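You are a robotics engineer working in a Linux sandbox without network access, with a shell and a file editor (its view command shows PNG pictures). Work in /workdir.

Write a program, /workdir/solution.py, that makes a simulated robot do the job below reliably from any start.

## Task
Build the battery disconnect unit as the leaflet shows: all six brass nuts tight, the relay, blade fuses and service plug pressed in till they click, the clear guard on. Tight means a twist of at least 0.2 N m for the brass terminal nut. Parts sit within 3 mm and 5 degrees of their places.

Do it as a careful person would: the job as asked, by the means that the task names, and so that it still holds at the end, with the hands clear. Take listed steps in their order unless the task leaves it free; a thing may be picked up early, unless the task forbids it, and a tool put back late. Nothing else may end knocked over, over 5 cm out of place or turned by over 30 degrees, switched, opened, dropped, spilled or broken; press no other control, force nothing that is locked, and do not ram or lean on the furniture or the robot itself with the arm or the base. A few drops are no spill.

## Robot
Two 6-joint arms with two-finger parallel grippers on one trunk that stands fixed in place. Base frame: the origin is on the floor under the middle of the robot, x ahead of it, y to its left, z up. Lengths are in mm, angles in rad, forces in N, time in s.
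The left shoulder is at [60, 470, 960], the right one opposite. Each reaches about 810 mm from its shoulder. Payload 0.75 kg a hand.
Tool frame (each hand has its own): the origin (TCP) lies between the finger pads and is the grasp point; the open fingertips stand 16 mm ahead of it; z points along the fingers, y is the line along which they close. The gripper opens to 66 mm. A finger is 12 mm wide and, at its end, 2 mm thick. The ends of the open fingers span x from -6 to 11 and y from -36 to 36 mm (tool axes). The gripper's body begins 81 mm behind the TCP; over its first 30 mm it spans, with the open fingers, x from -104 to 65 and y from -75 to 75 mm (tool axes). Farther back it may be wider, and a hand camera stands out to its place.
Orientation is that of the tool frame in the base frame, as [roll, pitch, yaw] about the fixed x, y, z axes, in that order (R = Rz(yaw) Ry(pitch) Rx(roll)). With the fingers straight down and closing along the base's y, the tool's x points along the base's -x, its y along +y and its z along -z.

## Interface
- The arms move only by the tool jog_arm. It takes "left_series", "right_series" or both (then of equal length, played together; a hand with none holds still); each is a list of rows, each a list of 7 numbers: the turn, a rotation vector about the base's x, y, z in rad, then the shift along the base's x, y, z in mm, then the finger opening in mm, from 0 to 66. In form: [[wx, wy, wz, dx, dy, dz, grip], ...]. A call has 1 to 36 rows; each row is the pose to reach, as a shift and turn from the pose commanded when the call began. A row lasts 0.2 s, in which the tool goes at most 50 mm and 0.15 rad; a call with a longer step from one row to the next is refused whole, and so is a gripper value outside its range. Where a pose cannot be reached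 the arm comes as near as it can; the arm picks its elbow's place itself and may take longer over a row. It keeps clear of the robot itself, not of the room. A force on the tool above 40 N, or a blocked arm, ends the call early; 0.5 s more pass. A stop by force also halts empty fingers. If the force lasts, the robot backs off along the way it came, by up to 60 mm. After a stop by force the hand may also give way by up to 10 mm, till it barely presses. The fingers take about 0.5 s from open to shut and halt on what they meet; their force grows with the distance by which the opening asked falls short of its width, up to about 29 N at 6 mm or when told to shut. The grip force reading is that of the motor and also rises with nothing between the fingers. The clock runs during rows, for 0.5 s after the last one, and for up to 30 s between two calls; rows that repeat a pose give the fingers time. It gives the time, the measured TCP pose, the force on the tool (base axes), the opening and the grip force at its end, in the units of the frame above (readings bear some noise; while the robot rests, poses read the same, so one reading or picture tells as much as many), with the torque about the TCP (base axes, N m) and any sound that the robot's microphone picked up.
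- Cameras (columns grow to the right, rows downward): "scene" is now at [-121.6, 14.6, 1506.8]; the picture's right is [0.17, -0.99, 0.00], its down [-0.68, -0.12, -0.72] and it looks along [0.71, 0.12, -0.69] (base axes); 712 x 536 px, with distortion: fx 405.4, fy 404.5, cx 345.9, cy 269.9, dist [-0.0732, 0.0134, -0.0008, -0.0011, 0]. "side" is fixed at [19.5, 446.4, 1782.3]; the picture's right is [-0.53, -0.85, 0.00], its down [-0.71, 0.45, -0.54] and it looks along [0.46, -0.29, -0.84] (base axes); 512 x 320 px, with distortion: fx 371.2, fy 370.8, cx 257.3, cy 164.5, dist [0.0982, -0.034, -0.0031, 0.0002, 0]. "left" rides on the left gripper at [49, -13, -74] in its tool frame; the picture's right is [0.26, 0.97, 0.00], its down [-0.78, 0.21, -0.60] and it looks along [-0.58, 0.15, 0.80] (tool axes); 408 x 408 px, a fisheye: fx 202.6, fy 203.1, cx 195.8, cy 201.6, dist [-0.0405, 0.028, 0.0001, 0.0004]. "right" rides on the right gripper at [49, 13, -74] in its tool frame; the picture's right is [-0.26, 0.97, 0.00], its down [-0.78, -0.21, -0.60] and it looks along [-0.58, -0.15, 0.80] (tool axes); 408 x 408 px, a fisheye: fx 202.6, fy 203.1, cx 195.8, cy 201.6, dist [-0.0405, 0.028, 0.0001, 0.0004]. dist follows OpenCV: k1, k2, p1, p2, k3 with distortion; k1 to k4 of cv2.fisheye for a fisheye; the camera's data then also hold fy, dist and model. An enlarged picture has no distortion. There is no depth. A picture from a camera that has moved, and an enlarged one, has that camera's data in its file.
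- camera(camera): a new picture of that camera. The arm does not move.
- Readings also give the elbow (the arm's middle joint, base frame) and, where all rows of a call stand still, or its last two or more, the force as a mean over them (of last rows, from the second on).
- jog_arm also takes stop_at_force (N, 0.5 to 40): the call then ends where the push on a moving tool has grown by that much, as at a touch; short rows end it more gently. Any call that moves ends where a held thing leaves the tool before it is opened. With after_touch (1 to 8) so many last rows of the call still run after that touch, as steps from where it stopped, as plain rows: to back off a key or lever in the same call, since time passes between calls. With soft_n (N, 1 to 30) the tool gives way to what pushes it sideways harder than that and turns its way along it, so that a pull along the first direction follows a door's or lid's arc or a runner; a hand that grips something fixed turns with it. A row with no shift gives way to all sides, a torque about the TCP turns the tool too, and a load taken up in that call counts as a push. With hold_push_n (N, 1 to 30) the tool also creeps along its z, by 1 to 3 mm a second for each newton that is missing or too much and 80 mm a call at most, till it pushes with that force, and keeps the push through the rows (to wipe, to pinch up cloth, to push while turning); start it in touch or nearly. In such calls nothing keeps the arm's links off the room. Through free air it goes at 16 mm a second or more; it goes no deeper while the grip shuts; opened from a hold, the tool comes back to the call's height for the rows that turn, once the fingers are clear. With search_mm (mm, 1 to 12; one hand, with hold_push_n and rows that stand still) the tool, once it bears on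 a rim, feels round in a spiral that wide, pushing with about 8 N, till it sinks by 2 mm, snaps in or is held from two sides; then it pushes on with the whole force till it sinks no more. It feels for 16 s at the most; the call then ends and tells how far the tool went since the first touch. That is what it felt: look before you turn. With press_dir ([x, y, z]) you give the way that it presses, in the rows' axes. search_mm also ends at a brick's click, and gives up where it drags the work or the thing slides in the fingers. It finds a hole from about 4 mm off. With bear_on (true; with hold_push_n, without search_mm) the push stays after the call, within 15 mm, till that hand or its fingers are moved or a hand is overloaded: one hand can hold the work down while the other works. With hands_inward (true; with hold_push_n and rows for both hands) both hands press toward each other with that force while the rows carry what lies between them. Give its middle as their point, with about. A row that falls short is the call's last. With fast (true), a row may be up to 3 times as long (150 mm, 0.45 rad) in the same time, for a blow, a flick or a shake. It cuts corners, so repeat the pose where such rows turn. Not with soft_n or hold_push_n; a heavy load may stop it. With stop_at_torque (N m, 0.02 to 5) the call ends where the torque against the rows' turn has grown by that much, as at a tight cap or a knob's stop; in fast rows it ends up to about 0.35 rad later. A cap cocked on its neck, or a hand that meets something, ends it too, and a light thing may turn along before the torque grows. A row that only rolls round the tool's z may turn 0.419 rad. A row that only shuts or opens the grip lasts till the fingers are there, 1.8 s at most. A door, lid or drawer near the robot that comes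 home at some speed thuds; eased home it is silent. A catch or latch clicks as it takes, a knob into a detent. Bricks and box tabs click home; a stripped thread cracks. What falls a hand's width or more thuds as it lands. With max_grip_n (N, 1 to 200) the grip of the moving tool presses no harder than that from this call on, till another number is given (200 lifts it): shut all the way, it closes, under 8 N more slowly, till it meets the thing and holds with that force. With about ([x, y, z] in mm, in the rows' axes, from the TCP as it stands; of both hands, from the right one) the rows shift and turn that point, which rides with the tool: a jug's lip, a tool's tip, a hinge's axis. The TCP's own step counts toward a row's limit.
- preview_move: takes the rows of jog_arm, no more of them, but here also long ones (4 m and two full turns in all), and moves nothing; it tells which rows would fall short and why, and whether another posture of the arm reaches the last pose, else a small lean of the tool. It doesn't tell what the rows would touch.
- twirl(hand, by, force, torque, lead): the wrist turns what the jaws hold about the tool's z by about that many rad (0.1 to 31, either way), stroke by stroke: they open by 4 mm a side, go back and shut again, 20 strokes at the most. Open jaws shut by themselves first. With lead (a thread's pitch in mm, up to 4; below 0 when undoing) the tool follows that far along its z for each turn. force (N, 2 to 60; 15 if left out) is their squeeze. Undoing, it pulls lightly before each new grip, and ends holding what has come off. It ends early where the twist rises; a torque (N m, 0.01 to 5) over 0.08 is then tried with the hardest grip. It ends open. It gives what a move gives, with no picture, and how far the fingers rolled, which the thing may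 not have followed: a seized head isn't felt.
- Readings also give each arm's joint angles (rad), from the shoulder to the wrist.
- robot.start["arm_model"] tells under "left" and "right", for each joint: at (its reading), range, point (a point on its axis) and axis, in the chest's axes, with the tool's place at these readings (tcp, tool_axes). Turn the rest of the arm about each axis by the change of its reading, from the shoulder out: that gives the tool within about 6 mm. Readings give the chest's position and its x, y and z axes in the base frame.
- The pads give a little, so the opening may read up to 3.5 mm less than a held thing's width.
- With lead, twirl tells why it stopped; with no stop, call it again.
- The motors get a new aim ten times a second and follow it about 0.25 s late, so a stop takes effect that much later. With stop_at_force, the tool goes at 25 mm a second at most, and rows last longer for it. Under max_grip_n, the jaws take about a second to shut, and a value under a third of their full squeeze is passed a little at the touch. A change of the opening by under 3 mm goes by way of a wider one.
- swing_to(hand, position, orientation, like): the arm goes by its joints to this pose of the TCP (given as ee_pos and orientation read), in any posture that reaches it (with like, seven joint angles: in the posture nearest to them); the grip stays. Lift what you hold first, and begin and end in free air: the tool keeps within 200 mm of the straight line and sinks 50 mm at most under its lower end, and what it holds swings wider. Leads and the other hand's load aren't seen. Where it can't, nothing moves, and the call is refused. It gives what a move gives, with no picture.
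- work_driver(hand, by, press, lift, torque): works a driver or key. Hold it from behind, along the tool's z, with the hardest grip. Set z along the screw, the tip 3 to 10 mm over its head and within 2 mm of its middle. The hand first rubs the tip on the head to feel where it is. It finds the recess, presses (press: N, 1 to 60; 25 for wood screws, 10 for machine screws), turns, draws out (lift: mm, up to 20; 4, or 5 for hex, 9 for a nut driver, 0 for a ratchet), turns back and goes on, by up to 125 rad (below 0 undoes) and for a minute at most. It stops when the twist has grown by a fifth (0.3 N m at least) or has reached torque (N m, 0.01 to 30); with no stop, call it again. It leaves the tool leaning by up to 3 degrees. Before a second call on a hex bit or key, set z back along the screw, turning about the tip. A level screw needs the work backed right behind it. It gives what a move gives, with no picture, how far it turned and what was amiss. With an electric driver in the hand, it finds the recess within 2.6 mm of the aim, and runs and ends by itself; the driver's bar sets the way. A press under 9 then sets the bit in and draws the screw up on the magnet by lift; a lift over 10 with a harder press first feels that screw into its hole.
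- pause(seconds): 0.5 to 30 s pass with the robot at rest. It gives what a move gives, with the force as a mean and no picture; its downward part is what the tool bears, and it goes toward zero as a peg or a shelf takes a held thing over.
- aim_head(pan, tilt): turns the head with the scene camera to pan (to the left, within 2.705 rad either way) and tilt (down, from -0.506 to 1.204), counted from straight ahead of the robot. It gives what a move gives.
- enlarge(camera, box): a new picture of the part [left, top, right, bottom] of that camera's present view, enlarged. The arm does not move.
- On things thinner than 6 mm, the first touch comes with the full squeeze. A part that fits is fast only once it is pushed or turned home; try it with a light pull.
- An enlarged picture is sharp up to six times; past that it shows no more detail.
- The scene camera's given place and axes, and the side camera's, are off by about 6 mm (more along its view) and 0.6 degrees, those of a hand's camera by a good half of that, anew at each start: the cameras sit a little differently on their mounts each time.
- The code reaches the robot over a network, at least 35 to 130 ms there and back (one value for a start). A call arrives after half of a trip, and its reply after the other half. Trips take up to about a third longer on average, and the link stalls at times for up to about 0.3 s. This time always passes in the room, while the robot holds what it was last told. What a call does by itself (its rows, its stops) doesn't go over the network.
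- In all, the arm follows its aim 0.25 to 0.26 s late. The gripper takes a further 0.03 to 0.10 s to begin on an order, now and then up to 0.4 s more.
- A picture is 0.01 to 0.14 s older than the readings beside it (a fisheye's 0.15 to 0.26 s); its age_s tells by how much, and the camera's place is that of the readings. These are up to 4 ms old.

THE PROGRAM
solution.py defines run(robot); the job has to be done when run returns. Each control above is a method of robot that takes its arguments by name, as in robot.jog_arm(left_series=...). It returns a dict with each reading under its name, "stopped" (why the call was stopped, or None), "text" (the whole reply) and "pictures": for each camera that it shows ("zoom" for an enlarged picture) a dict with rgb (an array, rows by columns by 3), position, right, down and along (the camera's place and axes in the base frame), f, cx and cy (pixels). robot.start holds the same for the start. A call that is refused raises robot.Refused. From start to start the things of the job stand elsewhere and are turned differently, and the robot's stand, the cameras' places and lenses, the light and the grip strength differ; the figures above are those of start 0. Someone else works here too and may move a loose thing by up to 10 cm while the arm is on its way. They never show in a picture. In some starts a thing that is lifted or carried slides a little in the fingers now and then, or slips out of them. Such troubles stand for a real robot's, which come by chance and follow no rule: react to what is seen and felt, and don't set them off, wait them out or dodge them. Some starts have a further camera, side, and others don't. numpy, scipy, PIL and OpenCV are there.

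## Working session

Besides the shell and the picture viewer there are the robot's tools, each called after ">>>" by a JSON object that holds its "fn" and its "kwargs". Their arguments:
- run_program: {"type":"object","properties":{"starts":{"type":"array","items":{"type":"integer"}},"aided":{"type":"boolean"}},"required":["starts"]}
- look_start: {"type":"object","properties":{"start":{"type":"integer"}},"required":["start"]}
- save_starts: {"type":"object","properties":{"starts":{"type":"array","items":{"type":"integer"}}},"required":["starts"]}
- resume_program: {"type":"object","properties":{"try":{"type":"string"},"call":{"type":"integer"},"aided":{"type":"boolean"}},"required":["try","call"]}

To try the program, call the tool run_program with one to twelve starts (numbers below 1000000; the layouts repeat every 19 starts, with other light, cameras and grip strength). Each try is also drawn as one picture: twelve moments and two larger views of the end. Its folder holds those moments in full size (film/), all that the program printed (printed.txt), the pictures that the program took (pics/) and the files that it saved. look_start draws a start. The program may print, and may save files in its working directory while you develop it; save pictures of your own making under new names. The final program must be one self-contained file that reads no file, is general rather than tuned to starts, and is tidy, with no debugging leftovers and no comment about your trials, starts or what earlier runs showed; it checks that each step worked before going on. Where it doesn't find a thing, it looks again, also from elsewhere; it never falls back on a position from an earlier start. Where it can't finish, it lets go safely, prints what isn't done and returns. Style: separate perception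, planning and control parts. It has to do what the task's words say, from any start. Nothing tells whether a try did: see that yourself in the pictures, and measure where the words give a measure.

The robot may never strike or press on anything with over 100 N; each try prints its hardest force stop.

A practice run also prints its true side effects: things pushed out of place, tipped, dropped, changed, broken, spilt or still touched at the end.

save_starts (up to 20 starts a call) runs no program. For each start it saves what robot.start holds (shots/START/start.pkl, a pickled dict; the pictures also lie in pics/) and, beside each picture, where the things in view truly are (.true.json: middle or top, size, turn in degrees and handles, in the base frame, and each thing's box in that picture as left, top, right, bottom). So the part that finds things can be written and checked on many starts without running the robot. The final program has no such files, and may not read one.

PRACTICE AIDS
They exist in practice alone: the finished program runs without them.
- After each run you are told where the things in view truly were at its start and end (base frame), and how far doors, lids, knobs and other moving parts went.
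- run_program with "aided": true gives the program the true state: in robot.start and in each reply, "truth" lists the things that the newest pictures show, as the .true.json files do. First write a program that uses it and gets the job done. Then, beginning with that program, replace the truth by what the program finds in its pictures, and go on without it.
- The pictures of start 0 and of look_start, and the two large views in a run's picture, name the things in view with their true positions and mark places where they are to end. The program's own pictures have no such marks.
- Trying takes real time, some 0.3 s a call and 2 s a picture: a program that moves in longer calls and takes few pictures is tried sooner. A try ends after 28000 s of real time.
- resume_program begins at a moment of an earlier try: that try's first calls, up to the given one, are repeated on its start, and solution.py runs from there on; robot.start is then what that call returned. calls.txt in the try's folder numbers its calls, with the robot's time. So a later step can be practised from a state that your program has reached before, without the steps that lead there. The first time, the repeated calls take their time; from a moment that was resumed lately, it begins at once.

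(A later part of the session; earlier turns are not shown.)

```bash
cd /workdir; cat src/e_search.py src/f_world.py
```

```text
from c_fitting import *  # build: drop
from d_models import *  # build: drop
from scipy import ndimage  # build: import

# ----------------------------------------------------------------------------
# Perception: seeking things by their colours
# ----------------------------------------------------------------------------

# Colours as they compare with the bench's: lightness (log), hue (degrees from orange toward green) and saturation.
TINTS = {
    "bench": ((-0.7, 0.15), None, (0, 0.04)), "mat": ((-1.1, -0.3), None, (0, 0.06)),
    "black": ((-3.0, -1.0), None, (0, 0.2)), "slate": ((-1.6, -0.4), None, (0, 0.25)),
    "steel": ((-1.0, 0.5), (170, 270), (0.03, 0.16)), "white": ((-0.9, 0.6), (-15, 15), (0.08, 0.18)),
    "cream": ((-0.7, 0.6), (0, 16), (0.16, 0.3)), "brass": ((-1.5, 0.5), (12, 18), (0.55, 2.0)),
    "yellow": ((-1.1, 0.4), (18, 25), (0.9, 2.4)), "copper": ((-1.3, 0.1), (-6, 0), (0.65, 1.15)),
    "orange": ((-1.3, 0.2), (-2, 7), (1.15, 2.6)), "red": ((-1.8, -0.1), (-34, -22), (0.8, 2.0)),
    "green": ((-1.4, 0.2), (95, 120), (0.4, 1.2)), "blue": ((-1.5, 0.2), (175, 195), (0.5, 1.5)),
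}


def outside(values, bounds):
    return np.maximum(0, np.maximum(bounds[0] - values, values - bounds[1]))


class Colouring:
    """How much each place of a picture looks like each material, on a grid with about a millimetre between its cells."""

    def __init__(self, picture, bench_z):
        self.picture = picture
        ray = picture.rays(picture.size / 2)[0]
        distance = (picture.pose[2, 3] - bench_z) / max(-ray[2], 0.35) * max(ray @ picture.pose[:3, 2], 0.5)
        self.stride = max(1, round(picture.focal[0] / distance))
        self.cell = self.stride * distance / picture.focal[0]
        self.pixels = np.stack(np.meshgrid(*(np.arange(0, n, self.stride, np.float32) for n in picture.size)), -1)
        colours = picture.sample(self.pixels, max(2, self.stride))
        self.valid = (colours.sum(-1) > 0) & picture.contains(self.pixels, 1)
        self.logs, self.glare = np.log(colours + 12), colours[..., :2].min(-1) > 228
        self.rays = np.vstack([picture.rays(row).astype(np.float32) for row in self.pixels])
        self.claimed = np.zeros(self.valid.shape, bool)
        self.light = self.hue = self.saturation = None
        self._likeness = {}

    def level(self, z, every=1):
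        """Where the cells lie if they are at the height z."""
        rays, eye = self.rays.reshape(*self.valid.shape, 3)[::every, ::every], self.picture.pose[:3, 3].astype(np.float32)
        return eye + rays * np.float32(z - eye[2]) / np.minimum(rays[..., 2:], -1e-3)

    def balance(self, bench):
        """Takes the colours relative to the bench's, given as logs."""
        r, g, b = np.moveaxis(self.logs - bench.astype(np.float32), -1, 0)
        self.light = (r + g + b) / 3
        self.hue, self.saturation = np.degrees(np.arctan2(g - (r + b) / 2, r - b)), np.hypot(r - b, g - (r + b) / 2)
        self._likeness = {}

    def like(self, name):
        if name not in self._likeness:
            light, hue, saturation = TINTS[name]
            miss = (outside(self.light, light) / 0.15) ** 2 + (outside(self.saturation, saturation) / (0.02 + 0.1 * self.saturation)) ** 2
            if hue:
                turn = outside(np.abs((self.hue - np.mean(hue) + 180) % 360 - 180), (0, np.ptp(hue) / 2))
                miss += (np.radians(turn) * self.saturation / (0.025 + 0.025 * self.saturation)) ** 2
            if name == "brass":
                miss = np.where(self.glare & (self.saturation > 0.1), np.minimum(miss, 1.0), miss)
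            self._likeness[name] = (np.exp(-0.5 * miss) * self.valid).astype(np.float32)
        return self._likeness[name]

    def evidence(self, material, window):
        """From -1 to 1: how much the cells speak for this material rather than for the bench or a mat."""
        name = list(COLOURS)[material]
        plain = np.maximum(self.like("bench")[window], self.like("mat")[window])
        if name not in TINTS:
            return np.zeros_like(plain)
        like = self.like(name)[window]
        weight = 0.5 if name in ("black", "steel", "slate") else 1.0
        value = weight * (like - plain * (1 - 0.5 * like) - 0.35 * (1 - like) * (1 - plain))
        return np.where(self.claimed[window] | ~self.valid[window], np.float32(-0.1), value)

    def covered(self, body):
        return np.isfinite(body.cast(self.picture.pose[:3, 3], self.rays)[0]).reshape(self.claimed.shape)

    def claim(self, body):
        """Sets aside the cells that a known thing accounts for."""
        far, piece = body.cast(self.picture.pose[:3, 3], self.rays)
        material = np.where(np.isfinite(far), body.shape.material.astype(np.int8)[piece], -1).reshape(self.claimed.shape)
        for m in np.unique(material[material >= 0]):
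            name = list(COLOURS)[m]
            if name in TINTS and name != "mat":
                near = cv2.dilate((material == m).astype(np.uint8), np.ones((5, 5))) > 0
                self.claimed |= near & ((self.like(name) > 0.1) | (self.saturation < 0.3) & (material == m))

    def seeds(self, kind, region, most):
        """The pixels round which the kind's marks show best."""
        score = region.astype(np.float32)
        for name, radius in kind.marks:
            blur, mask = radius / self.cell, self.like(name) * ~self.claimed
            coarse = cv2.resize(mask, None, fx=1 / 3, fy=1 / 3, interpolation=cv2.INTER_AREA)
            share = cv2.resize(cv2.GaussianBlur(coarse, (0, 0), blur / 3), mask.shape[::-1])
            score *= share * (share > 0.12) if name == kind.marks[0][0] else np.minimum(1, share * radius / 1.5)
        peaks = np.argwhere((score == ndimage.maximum_filter(score, int(2 * kind.marks[0][1] / self.cell) | 1)) & (score > 0.04))
        return [self.pixels[v, u].astype(float) for v, u in peaks[np.argsort(-score[tuple(peaks.T)])][:most]]


class Looks:
    """How a kind looks from all round: for each direction, points on what shows of it, their materials and the area it covers."""

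    POINTS = 150
    _known = {}

    def __init__(self, kind):
        self.shape, n = kind.plain, 140
        height, turn = 1 - (2 * np.arange(n) + 1) / n, np.arange(n) * 2.39996
        self.directions = np.c_[np.sqrt(1 - height ** 2) * np.cos(turn), np.sqrt(1 - height ** 2) * np.sin(turn), height]
        self.points, self.materials = np.zeros((n, self.POINTS, 3), np.float32), np.zeros((n, self.POINTS), int)
        self.areas, self.anchors = np.zeros(n), np.zeros((n, 3))
        self.anchor_material = MATERIAL[kind.marks[0][0]]

    @classmethod
    def of(cls, kind):
        if kind not in cls._known:
            cls._known[kind] = cls(kind)
        return cls._known[kind]

    def nearest(self, directions):
        index = (directions @ self.directions.T).argmax(1)
        for k in np.unique(index[self.areas[index] == 0]):
            self._draw(k)
        return index

    def _draw(self, k):
        shape, direction = self.shape, self.directions[k]
        across = rotation_between(UP, direction)[:, :2] @ rot_z(0.4)[:2, :2]
        grid, cell = np.linspace(-shape.radius, shape.radius, int(np.clip(shape.radius, 36, 130)), retstep=True)
        eye = shape.middle + 1200 * direction
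        rays = unit(shape.middle + np.stack(np.meshgrid(grid, grid), -1).reshape(-1, 2) @ across.T - eye)
        far, piece = shape.cast(eye, rays)
        hit = np.flatnonzero(np.isfinite(far))
        points, materials = eye + rays[hit] * far[hit, None], shape.material[piece[hit]]
        anchor = materials == self.anchor_material
        some = np.linspace(0, len(hit) - 1, self.POINTS).astype(int)
        self.points[k], self.materials[k], self.areas[k] = points[some], materials[some], len(hit) * cell ** 2
        self.anchors[k] = points[anchor].mean(0) if anchor.any() else shape.middle


class Search:
    """The poses of one kind that best account for the colours round a seed."""

    def __init__(self, colouring, kind, seed, floor_z):
        self.colouring, self.kind, self.looks, self.floor_z = colouring, kind, Looks.of(kind), floor_z
        self.eye, self.ray = colouring.picture.pose[:3, 3], colouring.picture.rays(seed)[0]
        self.random = np.random.default_rng(0)
        reach = int((2 if kind is CHASSIS else 1.3) * kind.shape.radius / colouring.cell) + 15
        self.corner = np.maximum(0, (seed / colouring.stride).astype(int) - reach)
        window = tuple(slice(c, c + 2 * reach + 1) for c in self.corner[::-1])
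        materials = np.unique(kind.plain.material)
        self.layer = np.searchsorted(materials, np.arange(len(COLOURS)))
        self.evidence = [colouring.evidence(m, window) for m in materials]
        self._blur(0.6)

    def _blur(self, mm):
        maps = [cv2.GaussianBlur(e, (0, 0), max(0.5, mm / self.colouring.cell)) for e in self.evidence]
        self.maps = np.pad(maps, ((0, 0), (1, 1), (1, 1)), constant_values=-0.2)

    def _judge(self, R, aims):
        """For rotations, with the anchor on the rays aims: the positions, the mean evidence and the area."""
        index = self.looks.nearest(-np.einsum("nij,ni->nj", R, aims))
        anchors = np.einsum("nij,nj->ni", R, self.looks.anchors[index])
        height = self.floor_z - (R[:, 2] @ self.kind.shape.hull.T).min(1) + anchors[:, 2]
        positions = self.eye + aims * ((height - self.eye[2]) / np.minimum(aims[:, 2], -0.1))[:, None] - anchors
        pixels = self.colouring.picture.project(self.looks.points[index] @ R.transpose(0, 2, 1) + positions[:, None])
        cells = np.clip(np.rint(pixels / self.colouring.stride - self.corner + 1).astype(int), 0, np.array(self.maps.shape[:0:-1]) - 1)
        return positions, self.maps[self.layer[self.looks.materials[index]], cells[..., 1], cells[..., 0]].mean(1), self.looks.areas[index]

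    def _distinct(self, R, worth, count, angle):
        chosen, open_ = [], np.argsort(-worth)
        while len(open_) and len(chosen) < count:
            chosen.append(open_[0])
            alike = np.einsum("nij,sij->ns", R[open_], R[open_[0]] @ self.kind.turns).max(1)
            open_ = open_[alike < 1 + 2 * math.cos(angle)]
        return np.array(chosen)

    def _worth(self, R, aims):
        positions, mean, area = self._judge(R, aims)
        steady = np.exp(-(1 - np.abs(R[:, 2]).max(1)) / 0.01)
        return positions, mean, area * (mean + 0.02 * steady)

    def run(self, count=4):
        """A few distinct poses, each with its mean evidence, the best first."""
        yaws = np.array([rot_z(a) for a in np.arange(0, 360, 4 if self.kind.level else 12) * DEG])
        R = yaws
        if not self.kind.level:
            sides = [rot_x(k * math.pi / 2) for k in range(4)] + [rot_y(k * math.pi / 2) for k in (-1, 1)]
            R = np.vstack([yaws @ side for side in sides] + [Rotation.random(400, random_state=0).as_matrix()])
        aims = np.tile(self.ray, (len(R), 1))
        distance = (self.floor_z - self.eye[2]) / min(self.ray[2], -0.1)
        free = np.array([0, 0, 0.3]) if self.kind.level else np.ones(3)
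        rounds = ((16, 0.2, 0.18 * self.kind.shape.radius, 3.0), (12, 0.15, 3.0, 2.0), (10, 0.1, 1.5, 1.2), (8, 0.06, 1.0, 0.8), (6, 0.04, 0.6, 0.6))
        self._blur(3.0)
        positions, mean, worth = self._worth(R, aims)
        for kept, turn, slide, blur in rounds:
            best = np.repeat(self._distinct(R, worth, kept, 0.4), 28)
            size = self.random.random((len(best), 1)) * 1.3 * (np.arange(len(best)) % 28 > 0)[:, None]
            R = Rotation.from_rotvec(turn * free * size * self.random.standard_normal((len(best), 3))).as_matrix() @ R[best]
            aims = unit(aims[best] + slide / distance * size * self.random.standard_normal((len(best), 3)))
            self._blur(blur)
            positions, mean, worth = self._worth(R, aims)
            if kept == 12 and mean.max() < 0.15:
                self._blur(0.6)
                return []
        best = self._distinct(R, worth, count, 0.4)
        return [(make_pose(R[k], positions[k]), mean[k]) for k in best if worth[k] > 0.6 * worth[best[0]] > 0]

    def mean_evidence(self, T):
        index = self.looks.nearest(unit(apply(inverse(T), self.eye))[None])[0]
        cells = self.colouring.picture.project(apply(T, self.looks.points[index])) / self.colouring.stride - self.corner + 1
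        cells = np.clip(np.rint(cells).astype(int), 0, np.array(self.maps.shape[:0:-1]) - 1)
        return float(self.maps[self.layer[self.looks.materials[index]], cells[:, 1], cells[:, 0]].mean()), self.looks.areas[index]
from e_search import *  # build: drop

# ----------------------------------------------------------------------------
# Perception: what stands where on the bench
# ----------------------------------------------------------------------------
# The bench's frame lies midway between the two mats: x to the right, y to the back.

USUAL_BENCH_Z = 740.0
TRAY_X = (-305.0, 305.0)
BENCH_X, BENCH_Y = (-610.0, 600.0), (-214.0, 350.0)
LEAFLET = Shape([box((-214, 214), (166, 330), (0, 330), "white", edges=False)])
TUB = Shape([box((595, 900), (60, 400), (0, 130), "white", edges=False)])


def stitched(tiles, wide):
    """One picture out of enlarged parts of the picture wide, each brought to its brightness."""
    f = float(np.median([t["f"] for t in tiles]))
    corners = np.array([(np.array([(0, 0), t["rgb"].shape[1::-1]]) - (t["cx"], t["cy"])) * f / t["f"] for t in tiles])
    low, size = corners[:, 0].min(0), (corners[:, 1].max(0) - corners[:, 0].min(0)).astype(int)
    rgb, whole = np.zeros((size[1], size[0], 3), np.uint8), Picture(wide)
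    for tile in tiles:
        part = Picture(tile)
        grid = np.stack(np.meshgrid(*(np.linspace(10, n - 10, 30) for n in part.size)), -1)
        there = whole.project(part.pose[:3, 3] + 1000 * part.rays(grid)).reshape(grid.shape)
        gain = np.median((whole.sample(there) + 1) / (part.sample(grid, 4) + 1), (0, 1))
        scale = f / tile["f"]
        warp = np.c_[np.eye(2) * scale, -low - 0.5 - part.centre * scale]
        cv2.warpAffine(np.clip(part.rgb * gain, 1, 255).astype(np.uint8), warp, tuple(size), dst=rgb,
                       flags=cv2.INTER_CUBIC, borderMode=cv2.BORDER_TRANSPARENT)
    return dict(tiles[0], rgb=rgb, f=f, fy=f * tiles[0].get("fy", tiles[0]["f"]) / tiles[0]["f"], cx=-low[0], cy=-low[1])


class World:
    """The bench and the things on it."""

    def __init__(self):
        self.bench_z = USUAL_BENCH_Z
        self.bench = None
        self.chassis = None
        self.trays, self.furniture, self.things = [], [], []

    def bodies(self, without=()):
        return [b for b in [self.chassis, *self.trays, *self.things] if b is not None and b not in without]

    def of_kind(self, kind):
        return [thing for thing in self.things if thing.kind is kind]

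    def ground(self, points):
        """The height of the bench, a mat or the chassis' plate under each point."""
        z = np.full(points.shape[:-1], self.bench_z)
        for body, height in [(tray, MAT) for tray in self.trays] + [(self.chassis, FLOOR)] * (self.chassis is not None):
            local = apply(inverse(body.pose), points)[..., :2]
            z[(np.abs(local) < body.shape.bounds[1, :2]).all(-1)] = self.bench_z + height
        return z

    def on_bench(self, points, margin=0.0):
        x, y = np.moveaxis(apply(inverse(self.bench), points)[..., :2], -1, 0)
        return (x > BENCH_X[0] + margin) & (x < BENCH_X[1] - margin) & (y > BENCH_Y[0] + margin) & (y < BENCH_Y[1] - margin)

    def lowered(self, shape, T, ray):
        """The pose slid along ray till the shape rests on the ground."""
        points = apply(T, shape.points)
        return shift(*ray * (points[:, 2] - self.ground(points)).min() / max(-ray[2], 0.2)) @ T

    def lay_out(self, picture):
        """Finds the chassis and the mats in the head's picture, and corrects the camera's pose so that they lie level."""
        colouring = Colouring(picture, self.bench_z)
        x, y, _ = np.moveaxis(colouring.level(self.bench_z, 4), -1, 0)
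        logs = colouring.logs[::4, ::4][(x > 380) & (x < 650) & (np.abs(y) < 560) & colouring.valid[::4, ::4]]
        light = logs.mean(1)
        colouring.balance(np.median(logs[(light > np.percentile(light, 78)) & (light < np.percentile(light, 92))], 0))
        self.bench = self._find_mats(colouring)
        self.trays = [Thing(kind, self.bench @ shift(x)) for kind, x in zip(TRAYS, TRAY_X)]
        found = self.candidates(colouring, CHASSIS)
        if not found:
            return None
        self.chassis = found[0][1].expect((3, 3, 25), (1.0 * DEG, 1.0 * DEG, 2 * DEG))
        Fit([(picture, self.chassis)], [self.chassis], [self.chassis], 1500).run((4, 2, 1), search=True)
        seen = self.chassis.pose
        level = make_pose(rot_z(yaw_of(seen)), seen[:3, 3])
        picture.frame.pose = level @ inverse(seen) @ picture.frame.pose
        self.chassis.pose, self.bench_z = level, level[2, 3]
        self.bench = self._find_mats(colouring)
        for tray, x in zip(self.trays, TRAY_X):
            tray.pose = self.bench @ shift(x)
            Fit([(picture, tray)], [tray.expect((5, 5, 0.5), (1e-3, 1e-3, 1.5 * DEG))], self.bodies(), 800).run((6, 3, 2), search=True)
        bodies = [body.expect((2, 2, 0.02), (1e-5, 1e-5, DEG), make_pose(rot_z(yaw_of(body.pose)), [*body.pose[:2, 3], self.bench_z]))
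                  for body in self.bodies()]
        Fit([(picture, body) for body in bodies], [picture.frame.expect(2, 0.2 * DEG)] + bodies, bodies, 2000).run((2, 1))
        left, right = (tray.pose[:3, 3] for tray in self.trays)
        self.bench = make_pose(rot_z(math.atan2(*(right - left)[1::-1])), (left + right) / 2)
        self.furniture = [Body(shape, self.bench) for shape in (LEAFLET, TUB)]
        return self.chassis

    def _find_mats(self, colouring):
        """The bench's frame: where two dark rectangles lie in light surroundings."""
        cell, best = 4.0, (-np.inf, None)
        u, v = np.meshgrid(np.arange(-470, 471, cell), np.arange(-190, 191, cell))
        beyond = np.maximum(np.abs(np.abs(u) - TRAY_X[1]) - 140, np.abs(v) - 165)
        kernel = (((beyond < 0) & (beyond > -20)) * 1.0 - ((beyond > 0) & (beyond < 20))).astype(np.float32)
        dark = np.clip(-colouring.light / 0.4, 0, 1) * 2 - 1
        dark = (dark * colouring.valid * (colouring.saturation < 0.12)).astype(np.float32)
        x, y = np.meshgrid(np.arange(-720, 721, cell), np.arange(-400, 401, cell))
        for yaw in np.arange(-110, -69, 2) * DEG:
            T = make_pose(rot_z(yaw), (530, 0, self.bench_z))
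            cells = colouring.picture.project(apply(T, np.stack([x, y, np.full_like(x, MAT)], -1))) / colouring.stride
            match = cv2.matchTemplate(cv2.remap(dark, cells.astype(np.float32), None, cv2.INTER_LINEAR), kernel, cv2.TM_CCORR)
            row, column = np.unravel_index(match.argmax(), match.shape)
            if match.max() > best[0]:
                best = match.max(), T @ shift(x[row, column] - u[0, 0], y[row, column] - v[0, 0])
        return best[1]

    def coloured(self, picture, others):
        """The picture's colouring, balanced where the bench or a mat should show, with what others account for set aside."""
        colouring = Colouring(picture, self.bench_z)
        some = np.s_[::5, ::5]
        ground, logs = colouring.level(self.bench_z, 5).reshape(-1, 3), colouring.logs[some].reshape(-1, 3)
        eye = picture.pose[:3, 3]
        _, material, index = cast_rays(self.bodies() + self.furniture + others, eye, unit(ground - eye))
        mat = material == MATERIAL["mat"]
        plain = (mat | (index < 0) & self.on_bench(ground, 10)) & colouring.valid[some].ravel()
        logs = (logs + 0.5 * mat[:, None])[plain] if plain.sum() > 20 else logs
        colouring.balance(np.median(logs, 0) + np.percentile(logs.mean(1), 60) - np.median(logs.mean(1)))
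        for body in others:
            colouring.claim(body)
        return colouring

    def candidates(self, colouring, kind, others=(), near=None):
        """Likely things of a kind in the picture, as (merit, thing), the best first. near: (point, distance) to which the search keeps."""
        lifted = colouring.level(self.bench_z + MAT + kind.plain.middle[2], 4)
        x, y = np.moveaxis(apply(inverse(self.bench), lifted)[..., :2], -1, 0)
        allowed = self.on_bench(lifted, -15) & ((np.abs(x) > 214) | (y < 165))
        if near:
            allowed &= np.linalg.norm((lifted - near[0])[..., :2], axis=-1) < near[1]
        allowed = cv2.resize(allowed.astype(np.uint8), colouring.valid.shape[::-1], interpolation=cv2.INTER_NEAREST) > 0
        found = []
        for seed in colouring.seeds(kind, allowed, 4 if near else 2 * kind.count + 8):
            search = self.search_at(colouring, kind, seed)
            guesses = [T for T, mean in search.run(2 if kind.level else 4) if mean > 0.2 or kind is CHASSIS]
            if guesses:
                found.append(self.best_of(kind, guesses, [search], list(others)))
        return sorted(found, key=lambda f: -f[0])

    def search_at(self, colouring, kind, pixel):
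        floor_z = self.bench_z if kind is CHASSIS else float(self.ground(colouring.picture.on_level(pixel, self.bench_z + 15))[0])
        return Search(colouring, kind, pixel, floor_z)

    def best_of(self, kind, guesses, searches, others):
        """Fits each guess, the best one's look-alikes, and the nearest poses of rest. Gives the merit of the best, and it as a thing."""
        tried = [self._judge(Thing(kind, T), searches, others) for T in guesses]
        _, merit, best = max(tried, key=lambda t: t[0])
        if merit > 0.08 and not kind.level:
            tried += [self._judge(Thing(kind, T), searches, others) for T in kind.look_alikes(best.pose)]
            for _, _, thing in sorted(tried, key=lambda t: -t[0])[:2]:
                R = thing.pose[:3, :3]
                axis = R[:, np.abs(R[2]).argmax()]
                if abs(axis[2]) > math.cos(28 * DEG):
                    resting = turned_about(thing.pose, rotation_between(axis * np.sign(axis[2]), UP), thing.middle())
                    tried.append(self._judge(Thing(kind, resting), searches, others, resting=True))
        return max(tried, key=lambda t: t[0])[1:]

    def _judge(self, thing, searches, others, resting=False):
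        """Fits a guess to the pictures' edges. Gives its rank among other guesses, its merit, and the thing."""
        pictures, kind = [search.colouring.picture for search in searches], thing.kind
        eye = pictures[0].pose[:3, 3]
        step = max(1, round(min(picture.focal[0] / norm(thing.middle() - picture.pose[:3, 3]) for picture in pictures) * 0.9))
        tilt, yaw = (2 * DEG, 3 * DEG) if kind.level else (1.5 * DEG if resting else 10 * DEG, 10 * DEG)
        fit, start = None, thing.pose
        for search, steps in ((True, (2 * step, step) if kind.level or len(pictures) > 1 else (step,)), (False, (step, 1))):
            ray = unit(thing.middle() - eye)
            if kind is not CHASSIS and len(pictures) == 1:
                thing.pose = self.lowered(kind.shape, thing.pose, ray)
            thing.expect(4, (tilt, tilt, yaw), make_pose(start[:3, :3], thing.pose[:3, 3]) if resting else None)
            thing.weight[:3, :3] -= np.outer(ray, ray) * (1 / 4 ** 2 - 1 / 10 ** 2) * (kind is CHASSIS or len(pictures) > 1)
            fit = Fit([(picture, thing) for picture in pictures], [thing], others + [thing], 250).run(steps, search)
        quality = np.mean([share for share, count in (fit.quality(picture=picture) for picture in pictures) if count > 10] or [0])
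        mean, area = np.mean([search.mean_evidence(thing.pose) for search in searches], 0)
        merit = quality * max(mean, 0)
        odds = (1.1 if resting else 1) * (0.85 if thing.pose[2, 2] < -0.5 and kind is not MAIN_FUSE else 1)
        thing.debug = quality, mean  # build: drop
        return quality * merit * area ** 0.5 * odds, merit, thing

    def find(self, picture, kinds, others=(), near=None):
        """Seeks the things of these kinds that are missing, and adds those that it finds."""
        known = self.bodies() + list(others)
        colouring = self.coloured(picture, known)
        for least in (0.3, 0.2, 0.12):
            missing = [kind for kind in kinds if len(self.of_kind(kind)) < kind.count]
            found = [c for kind in missing for c in self.candidates(colouring, kind, known, near) if c[0] > least]
            for merit, thing in sorted(found, key=lambda c: -c[0] * c[1].shape.radius ** 0.5):
                covered = colouring.covered(Body(thing.kind.plain, thing.pose))
                if len(self.of_kind(thing.kind)) < thing.kind.count and colouring.claimed[covered].mean() < 0.4:
                    self.things.append(thing)
                    known.append(thing)
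                    colouring.claim(thing)
                    thing.round = least  # build: drop
```

```bash
cd /workdir; cat src/g_control.py src/h_sight.py src/j_skills.py solution.py dev/rig.py; cat tmp/all.sh tmp/v7.py tmp/v5.py tmp/v6.py; cat dev/viz.py py
```

```text
from b_kinematics import *  # build: drop
from c_fitting import *  # build: drop
from d_models import *  # build: drop

# ----------------------------------------------------------------------------
# Control: moving a soft arm to where it truly is wanted
# ----------------------------------------------------------------------------

WIDEST = 66.0
MOST_ROWS = 36


class Trouble(Exception):
    """A step did not go as planned."""


class Link:
    """The calls to the robot, and its latest readings."""

    def __init__(self, robot):
        self.robot, self.readings = robot, robot.start

    def call(self, name, **arguments):
        try:
            reply = getattr(self.robot, name)(**arguments)
        except self.robot.Refused as refusal:
            raise Trouble(f"the robot refused {name}: {refusal}") from None
        if "left_ee_pos" in reply:
            self.readings = reply
        return reply

    def shot(self, camera, bounds=None):
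        if bounds is None:
            return self.call("camera", camera=camera)["pictures"][camera]
        return self.call("enlarge", camera=camera, box=[int(round(b)) for b in bounds])["pictures"]["zoom"]

    def tool(self, side):
        R = Rotation.from_euler("xyz", self.readings[side + "_orientation"]).as_matrix()
        return make_pose(R, self.readings[side + "_ee_pos"])


class Arm:
    """One arm. A joint rests short of its command by its friction and load, so commands lead the joints' way by that much."""

    LEADS = 1e-3 * np.array([[-3, -43, -14, -2, -3, -3], [3, -5, 4, 3, 3, 3]])      # after going down, after going up
    STIFFNESS = 1e3 * np.array([43.0, 265.0, 227.0, 10.0, 37.0, 10.4])             # N mm for each rad

    def __init__(self, link, side):
        self.link, self.side, self.chain = link, side, Chain(side)
        camera = inverse(link.tool(side)) @ Picture.stated_pose(link.robot.start["pictures"][side])
        self.model = Calibration(self.chain, camera)
        self.leads = self.LEADS.copy()
        self.command = None
        self.way = np.ones(6, int)
        self.opening = WIDEST

    def joints(self):
        return self.chain.solve(self.link.tool(self.side))

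    def pose(self):
        return self.model.pose(self.joints())

    def eye(self):
        return self.pose() @ self.model.mount()

    def bodies(self, q=None, opening=None):
        """The upper arm, the forearm, the palm and the two fingers."""
        upper, fore, tool = self.model.links(self.joints() if q is None else q)
        return [Body(UPPER_ARM_SHAPE, upper), Body(FOREARM_SHAPE, fore)] + hand_bodies(self.side, tool, self.width() if opening is None else opening)

    def width(self):
        return self.link.readings[self.side + "_gripper_width"]

    def force(self):
        return np.array(self.link.readings[self.side + "_ft_force"])

    def lead(self):
        return self.leads[self.way, np.arange(6)]

    def resync(self):
        """Makes the commanded pose known, as it is neither at the start nor after a stop."""
        self.command = self.joints() + self.leads.mean(0)
        T = self.chain.pose(self.command)
        self.link.call("swing_to", hand=self.side, position=T[:3, 3].tolist(),
                       orientation=Rotation.from_matrix(T[:3, :3]).as_euler("xyz").tolist())

    def send(self, commands, openings=None, **options):
        """Commands these joint angles, a row each; a step that is too long for a row is cut up."""
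        openings = [self.opening] * len(commands) if openings is None else openings
        steps, last = [], self.command
        for command, opening in zip(commands, openings):
            command = np.clip(command, JOINT_RANGE[:, 0] + 0.005, JOINT_RANGE[:, 1] - 0.005)
            step = self.chain.jacobian((last + command) / 2) @ (command - last)
            count = int(max(norm(step[:3]) / 44, norm(step[3:]) / 0.138)) + 1
            steps += [(last + (command - last) * (k + 1) / count, float(np.clip(opening, 0, WIDEST))) for k in range(count)]
            last = command
        for first in range(0, len(steps), MOST_ROWS):
            origin, batch = self.chain.pose(self.command), steps[first:first + MOST_ROWS]
            rows = [np.roll(difference(self.chain.pose(q), origin), 3).tolist() + [opening] for q, opening in batch]
            reply = self.link.call("jog_arm", **{self.side + "_series": rows}, **options)
            self.command, self.opening = batch[-1]
            if reply["stopped"]:
                self.resync()
                return reply["stopped"]
        return None

    def commands_for(self, targets, start=None):
        """The commands under which the joints pass through these angles."""
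        commands, farthest = [], self.joints() if start is None else start.copy()
        for target in targets:
            moves = np.where(self.way == 1, target > farthest, target < farthest) | (np.abs(target - farthest) > 0.0015)
            self.way = np.where(moves, target > farthest, self.way)
            farthest = np.where(moves, target, farthest)
            commands.append(target + self.lead())
        return commands

    def follow(self, targets, openings=None, **options):
        stop = self.send(self.commands_for(targets), openings, **options)
        if stop:
            raise Trouble(f"the {self.side} arm was stopped: {stop}")

    def paced(self, waypoints, speed):
        """Joint angles, one set for each row, along waypoints at up to speed (mm/s), with a soft start and end."""
        points = np.array([self.joints()] + list(waypoints))
        steps = [self.chain.jacobian((a + b) / 2) @ (b - a) for a, b in zip(points, points[1:])]
        way = np.r_[0, np.cumsum([max(norm(s[:3]), 300 * norm(s[3:]), 1e-6) for s in steps])]
        count = int(way[-1] / (0.2 * speed)) + 2
        pace = np.minimum(1, np.minimum(np.arange(count) + 1, np.arange(count)[::-1] + 1) / 2)
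        at = np.cumsum(pace) / pace.sum() * way[-1]
        return list(np.array([np.interp(at, way, column) for column in points.T]).T)

    def glide(self, waypoints, speed=190.0, opening=None):
        """Goes through joint waypoints."""
        targets = self.paced(waypoints, speed)
        self.follow(targets + targets[-1:], None if opening is None else [opening] * (len(targets) + 1))

    def line(self, *poses):
        """Joint waypoints along straight lines from where the tool is through poses."""
        waypoints, last = [], self.pose()
        for T in poses:
            step = difference(T, last)
            count = int(max(norm(step[:3]) / 5, norm(step[3:]) / 0.05)) + 1
            waypoints += [nudge(last, step * (k + 1) / count) for k in range(count)]
            last = T
        return list(self.model.solve(np.array(waypoints)))

    def settle(self, T, within=0.8, tries=5):
        """In free air, corrects by the readings till the tool lies at T. Gives what it then misses by (mm)."""
        goal, before = self.model.solve(T), None
        for attempt in range(tries + 1):
            q = self.joints()
            miss = difference(T, self.model.pose(q))
            size = max(norm(miss[:3] * (1, 1, 0.5)), 60 * norm(miss[3:]))
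            moved = np.ones(6, bool) if before is None else (q - before) * (2 * self.way - 1) > 0.0007
            wanted = np.zeros(6, bool) if before is None else (goal - q) * (2 * self.way - 1) > 0.001
            change = np.where(moved, 0.6 * (self.command - q - self.lead()), np.where(wanted, 0.8 * (goal - q), 0))
            self.leads[self.way, np.arange(6)] += np.clip(change, -0.01, 0.01)
            self.leads = np.clip(self.leads, self.LEADS - 0.02, self.LEADS + 0.02)
            if size < within or attempt == tries:
                return size
            before = q
            self.follow([goal, goal])

    def grip(self, opening, **options):
        """Moves only the fingers."""
        self.send([self.command] * 2, [opening] * 2, **options)
from f_world import *  # build: drop
from g_control import *  # build: drop

# ----------------------------------------------------------------------------
# Perception: taking pictures and measuring in them
# ----------------------------------------------------------------------------

HEAD_AIM = dict(pan=0.0, tilt=0.85)
SURVEYED = np.array(list(itertools.product((235, 880), (-690, 690), (740, 800))), float)


class Eyes:
    """The head's camera, which stays as it is aimed, and the cameras of the hands."""

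    def __init__(self, link, world, arms):
        self.link, self.world, self.arms = link, world, arms
        self.head = None

    def robot(self):
        return [body for arm in self.arms for body in arm.bodies()]

    def scene(self):
        return self.world.bodies() + self.world.furniture + self.robot()

    def survey(self):
        """One sharp picture of the whole bench."""
        if self.head is None:
            self.link.call("aim_head", **HEAD_AIM)
        wide = self.link.shot("scene")
        self.head = self.head or Frame(Picture.stated_pose(wide))
        picture = Picture(wide, self.head)
        pixels = np.clip(picture.project(SURVEYED), 0, picture.size)
        tile = np.round(picture.size / 5.5)
        starts = [np.linspace(a, b - t, int((b - a - t) / (t - 12)) + 2) for a, b, t in zip(pixels.min(0), pixels.max(0), tile)]
        tiles = [self.link.shot("scene", (u, v, u + tile[0], v + tile[1])) for v in starts[1] for u in starts[0]]
        return Picture(stitched(tiles, wide), self.head)

    def _close_up(self, camera, frame, points, margin):
        lens = Picture(self.link.robot.start["pictures"][camera], frame)
        pixels = np.clip(lens.project((points[:, None] + margin * np.vstack([np.eye(3), -np.eye(3)])).reshape(-1, 3)), 0, lens.size)
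        size = lens.size * np.clip((np.ptp(pixels, axis=0) / lens.size).max(), 1 / 6, 1)
        if size[0] > 0.55 * lens.size[0]:
            return Picture(self.link.shot(camera), frame)
        low = np.clip((pixels.min(0) + pixels.max(0) - size) / 2, 0, lens.size - size)
        return Picture(self.link.shot(camera, np.r_[low, low + size]), frame)

    def from_head(self, points, margin=10.0):
        return self._close_up("scene", self.head, points, margin)

    def from_hand(self, arm, points=None, margin=5.0, frame=None):
        """The hand's picture of these points, or its whole picture."""
        frame = frame or Frame(arm.eye())
        return Picture(self.link.shot(arm.side), frame) if points is None else self._close_up(arm.side, frame, points, margin)

    def take_bearings(self, arm):
        """Finds where the hand's camera is from the chassis and the mats, and corrects the arm's model. Tells whether it could."""
        q, frame = arm.joints(), Frame(arm.eye())
        doubt = arm.model.doubt(q)
        frame.belief, frame.weight = frame.pose.copy(), np.linalg.inv(2 * doubt)
        wide, marks = self.from_hand(arm, frame=frame), [self.world.chassis] + self.world.trays
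        pairs, scene = [(wide, body) for body in marks], self.scene()
        if np.trace(doubt[3:, 3:]) > DEG ** 2:
            for step in (3, 2):
                Fit(pairs, [frame], scene, 400).run((step,), search=True)
        Fit(pairs, [frame], scene, 600).run((2, 1))
        close = self.from_hand(arm, apply(self.world.chassis.pose, [(-60, -75, 30), (60, -75, 30), (0, 36, 60)]), frame=frame)
        frame.expect(3, DEG)
        fit = Fit(pairs + [(close, self.world.chassis)], [frame], scene, 900).run((1, 1))
        quality, count = fit.quality(self.world.chassis)
        self.last = fit, quality, count  # build: drop
        if quality > 0.3 and count > 100:
            arm.model.learn(q, frame.pose, frame.covariance)
            return True
        return False
from i_planning import *  # build: drop

# ----------------------------------------------------------------------------
# Control: the skills
# ----------------------------------------------------------------------------


class Worker:
    """The robot at its bench."""

    def __init__(self, robot):
        self.link, self.world = Link(robot), World()
        self.arms = [Arm(self.link, side) for side in SIDES]
        self.eyes, self.planner = Eyes(self.link, self.world, self.arms), Planner(self.world, self.arms)

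    @staticmethod
    def rest_posture(arm):
        return arm.chain.solve(make_pose(tool_axes(0, 0, math.pi), (270, -610 * arm.chain.sign, 1020)))

    def clear_view(self):
        """Takes both arms out of the head's view, before anything is known of the bench."""
        for arm in self.arms:
            arm.resync()
            arm.glide([self.planner.lifted(arm, arm.joints(), 1020), self.rest_posture(arm)])

    def travel(self, arm, q, opening=None, held=None):
        opening = arm.opening if opening is None else opening
        arm.glide(self.planner.route(arm, q, arm.width() if held else max(opening, arm.opening), held), 120 if held else 190, opening)

    def park(self, arm):
        if np.abs(arm.joints() - self.rest_posture(arm)).max() > 0.1:
            self.travel(arm, self.rest_posture(arm))

    def calibrate(self, arm, views=9):
        """Looks at the chassis from the postures in which the arm's model is least sure."""
        lookouts = self.planner.lookouts(arm)
        for _ in range(2 * views):
            if len(arm.model.sightings) >= views or not lookouts:
                break
            if arm.model.sightings:
                k = np.argmax([np.linalg.slogdet(arm.model.doubt(q))[1] - 0.15 * norm(q - arm.joints()) for q in lookouts])
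            else:
                k = np.argmin([arm.model.pose(q)[2, 2] + abs(q[3]) + abs(q[5]) / 3 for q in lookouts])
            self.travel(arm, lookouts.pop(k), WIDEST)
            self.eyes.take_bearings(arm)
            self.log.append(self.eyes.last)  # build: drop
        if len(arm.model.sightings) < 4:
            raise Trouble(f"the {arm.side} hand's camera could not find the chassis")
        self.park(arm)
import sys; sys.path.insert(0,'/workdir/dev')
from rig import *
def run(robot):
    w=Worker(robot); w.log=[]; t0=time.process_time()
    shots=[]; orig=w.link.shot
    w.clear_view()
    pic=w.eyes.survey(); stated=pic.frame.pose.copy()
    out=dict(rgb=pic.rgb,f=pic.focal[0],fy=pic.focal[1],cx=pic.centre[0]+.5,cy=pic.centre[1]+.5,position=stated[:3,3],right=stated[:3,0],down=stated[:3,1],along=stated[:3,2])
    pickle.dump((out,things(w.link.readings)),open('scene.pkl','wb'))
    w.world.lay_out(pic); w.world.find(pic,PARTS,w.eyes.robot())
    print('missing',[k.name for k in PARTS if len(w.world.of_kind(k))<k.count],round(time.process_time()-t0))
    ims=[]
    for a in w.arms:
        w.log=[]; w.calibrate(a); m=a.model.misses()*K
        print(a.side,'q',np.array([l[1] for l in w.log]),'rms',np.sqrt((m**2).mean(0)),'joints',a.model.offsets[:6]/DEG,round(time.process_time()-t0),w.link.readings['clock'])
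        for f,q,c in w.log:
            ims.append(label(overlay(f.pairs[0][0],[w.world.chassis]+w.world.trays,w.world.bodies(),260,'all',most=300),f'{q:.2f} {c:.0f}'))
    sheet(ims,6,'cal.png')
    pickle.dump(dict(off=[(a.model.offsets,a.model.camera,a.model.sightings) for a in w.arms],head=w.eyes.head.pose,bench_z=w.world.bench_z,bench=w.world.bench,chassis=w.world.chassis.pose,trays=[t.pose for t in w.world.trays],things=[(t.kind.name,t.pose) for t in w.world.things]),open('state.pkl','wb'))
"""helpers for experiments with the real modules"""
import sys,pickle,time,os
sys.path[:0]=['/workdir/dev','/workdir/src','/workdir/tmp']
from j_skills import *
from viz import overlay,label,sheet
np.set_printoptions(precision=2,suppress=True,linewidth=200)
K=np.r_[1,1,1,57.3,57.3,57.3]
def things(r):
    t=r['truth']; return t['things'] if isinstance(t,dict) else t
cd /workdir; (./py tmp/t18.py 0 1 2 3 4 5 13 > tmp/o1 2>&1 & ./py tmp/t18.py 6 7 8 9 10 11 > tmp/o2 2>&1; wait); cat tmp/o1 tmp/o2
from rig import *
ims=[]
for s in (0,1,2,3,4,5,6,7,8,9,10,11,13):
    d=pickle.load(open(f'tmp/det{s}.pkl','rb'))
    ims+=[im for im,(n,_) in zip(d['ims'],d['things']) if any(k in n for k in sys.argv[1:])]
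sheet(ims,8)
from rig import *
rows=[]
for f in ('runs/006_start13/log.pkl','runs/006_start11/log.pkl'):
    L=pickle.load(open(f,'rb'))
    for side in SIDES:
        ch=Chain(side); taus=[]
        for n,k,r,tag in L:
            if n=='jog_arm' and side+'_series' in k:
                T=make_pose(Rotation.from_euler('xyz',r[side+'_orientation']).as_matrix(),r[side+'_ee_pos']); q=ch.solve(T); J=ch.jacobian(q); J[:3]/=1000
                F=np.array(r[side+'_ft_force']); M=np.array(r[side+'_ft_torque'])
                rows.append(np.r_[q[1],q[2],q[4],norm(F),F,M,J.T@np.r_[F,M],J.T@np.r_[F,-M]])
    del L
rows=np.array(rows); rows=rows[np.argsort(rows[:,1])]
print(rows[:14].round(1)); print(rows[60:66].round(1))
for a in range(0,len(rows),20): print(rows[a:a+20,1].mean().round(2),rows[a:a+20,3].mean().round(1),rows[a:a+20,3].max().round(1))
from rig import *
import resource
rss=lambda: resource.getrusage(resource.RUSAGE_SELF).ru_maxrss//1024
print(rss()); z,th=pickle.load(open('runs/011_start9/scene.pkl','rb')); print(z['rgb'].shape,rss())
pic=Picture(z); w=World(); w.lay_out(pic); print(rss()); w.find(pic,PARTS); print(rss())
import sys; sys.path.insert(0,'/workdir/src')
from c_fitting import *
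def overlay(pic,bodies,scene,size=450,box_=None,gamma=0.75,pad=1.15,most=1500):
    E=[Edges(pic,b,scene,1,most) for b in bodies]; E=[e for e in E if e.count]
    if box_ is None:
        if E:
            px=np.vstack([e.pixels for e in E]); c=(px.min(0)+px.max(0))/2; h=(px.max(0)-px.min(0)).max()/2*pad+4
        else: c=pic.project(bodies[0].middle()); h=80
    elif box_=='all': c=pic.size/2; h=pic.size.max()/2
    else: c=np.array(box_[:2],float); h=box_[2]
    s=size/(2*h); o=c-h
    im=cv2.warpAffine(pic.rgb,np.array([[s,0,-o[0]*s],[0,s,-o[1]*s]]),(size,size),flags=cv2.INTER_CUBIC)
    im=(255*(im/255.)**gamma).astype(np.uint8)
    for e in E:
        miss,fit=e.match(e.moved(),2.0)
        for p,f in zip((e.pixels-o)*s,fit):
            cv2.circle(im,(int(p[0]*16),int(p[1]*16)),12,(0,255,0) if f>0.25 else (255,0,255),-1,cv2.LINE_AA,4)
    return im
def label(im,t):
    for i,l in enumerate(t.split('\n')): cv2.putText(im,l,(3,14+14*i),0,0.45,(0,0,0),3); cv2.putText(im,l,(3,14+14*i),0,0.45,(255,255,0),1)
    return im
def sheet(ims,cols,out='/workdir/tmp/a.png'):
    ims=list(ims)
    while len(ims)%cols: ims.append(np.zeros_like(ims[0]))
    cv2.imwrite(out,np.vstack([np.hstack(ims[i:i+cols]) for i in range(0,len(ims),cols)])[...,::-1])
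#!/bin/bash
export OPENBLAS_NUM_THREADS=1 PYTHONPATH=/workdir/dev:$PYTHONPATH
exec python3 "$@"
```

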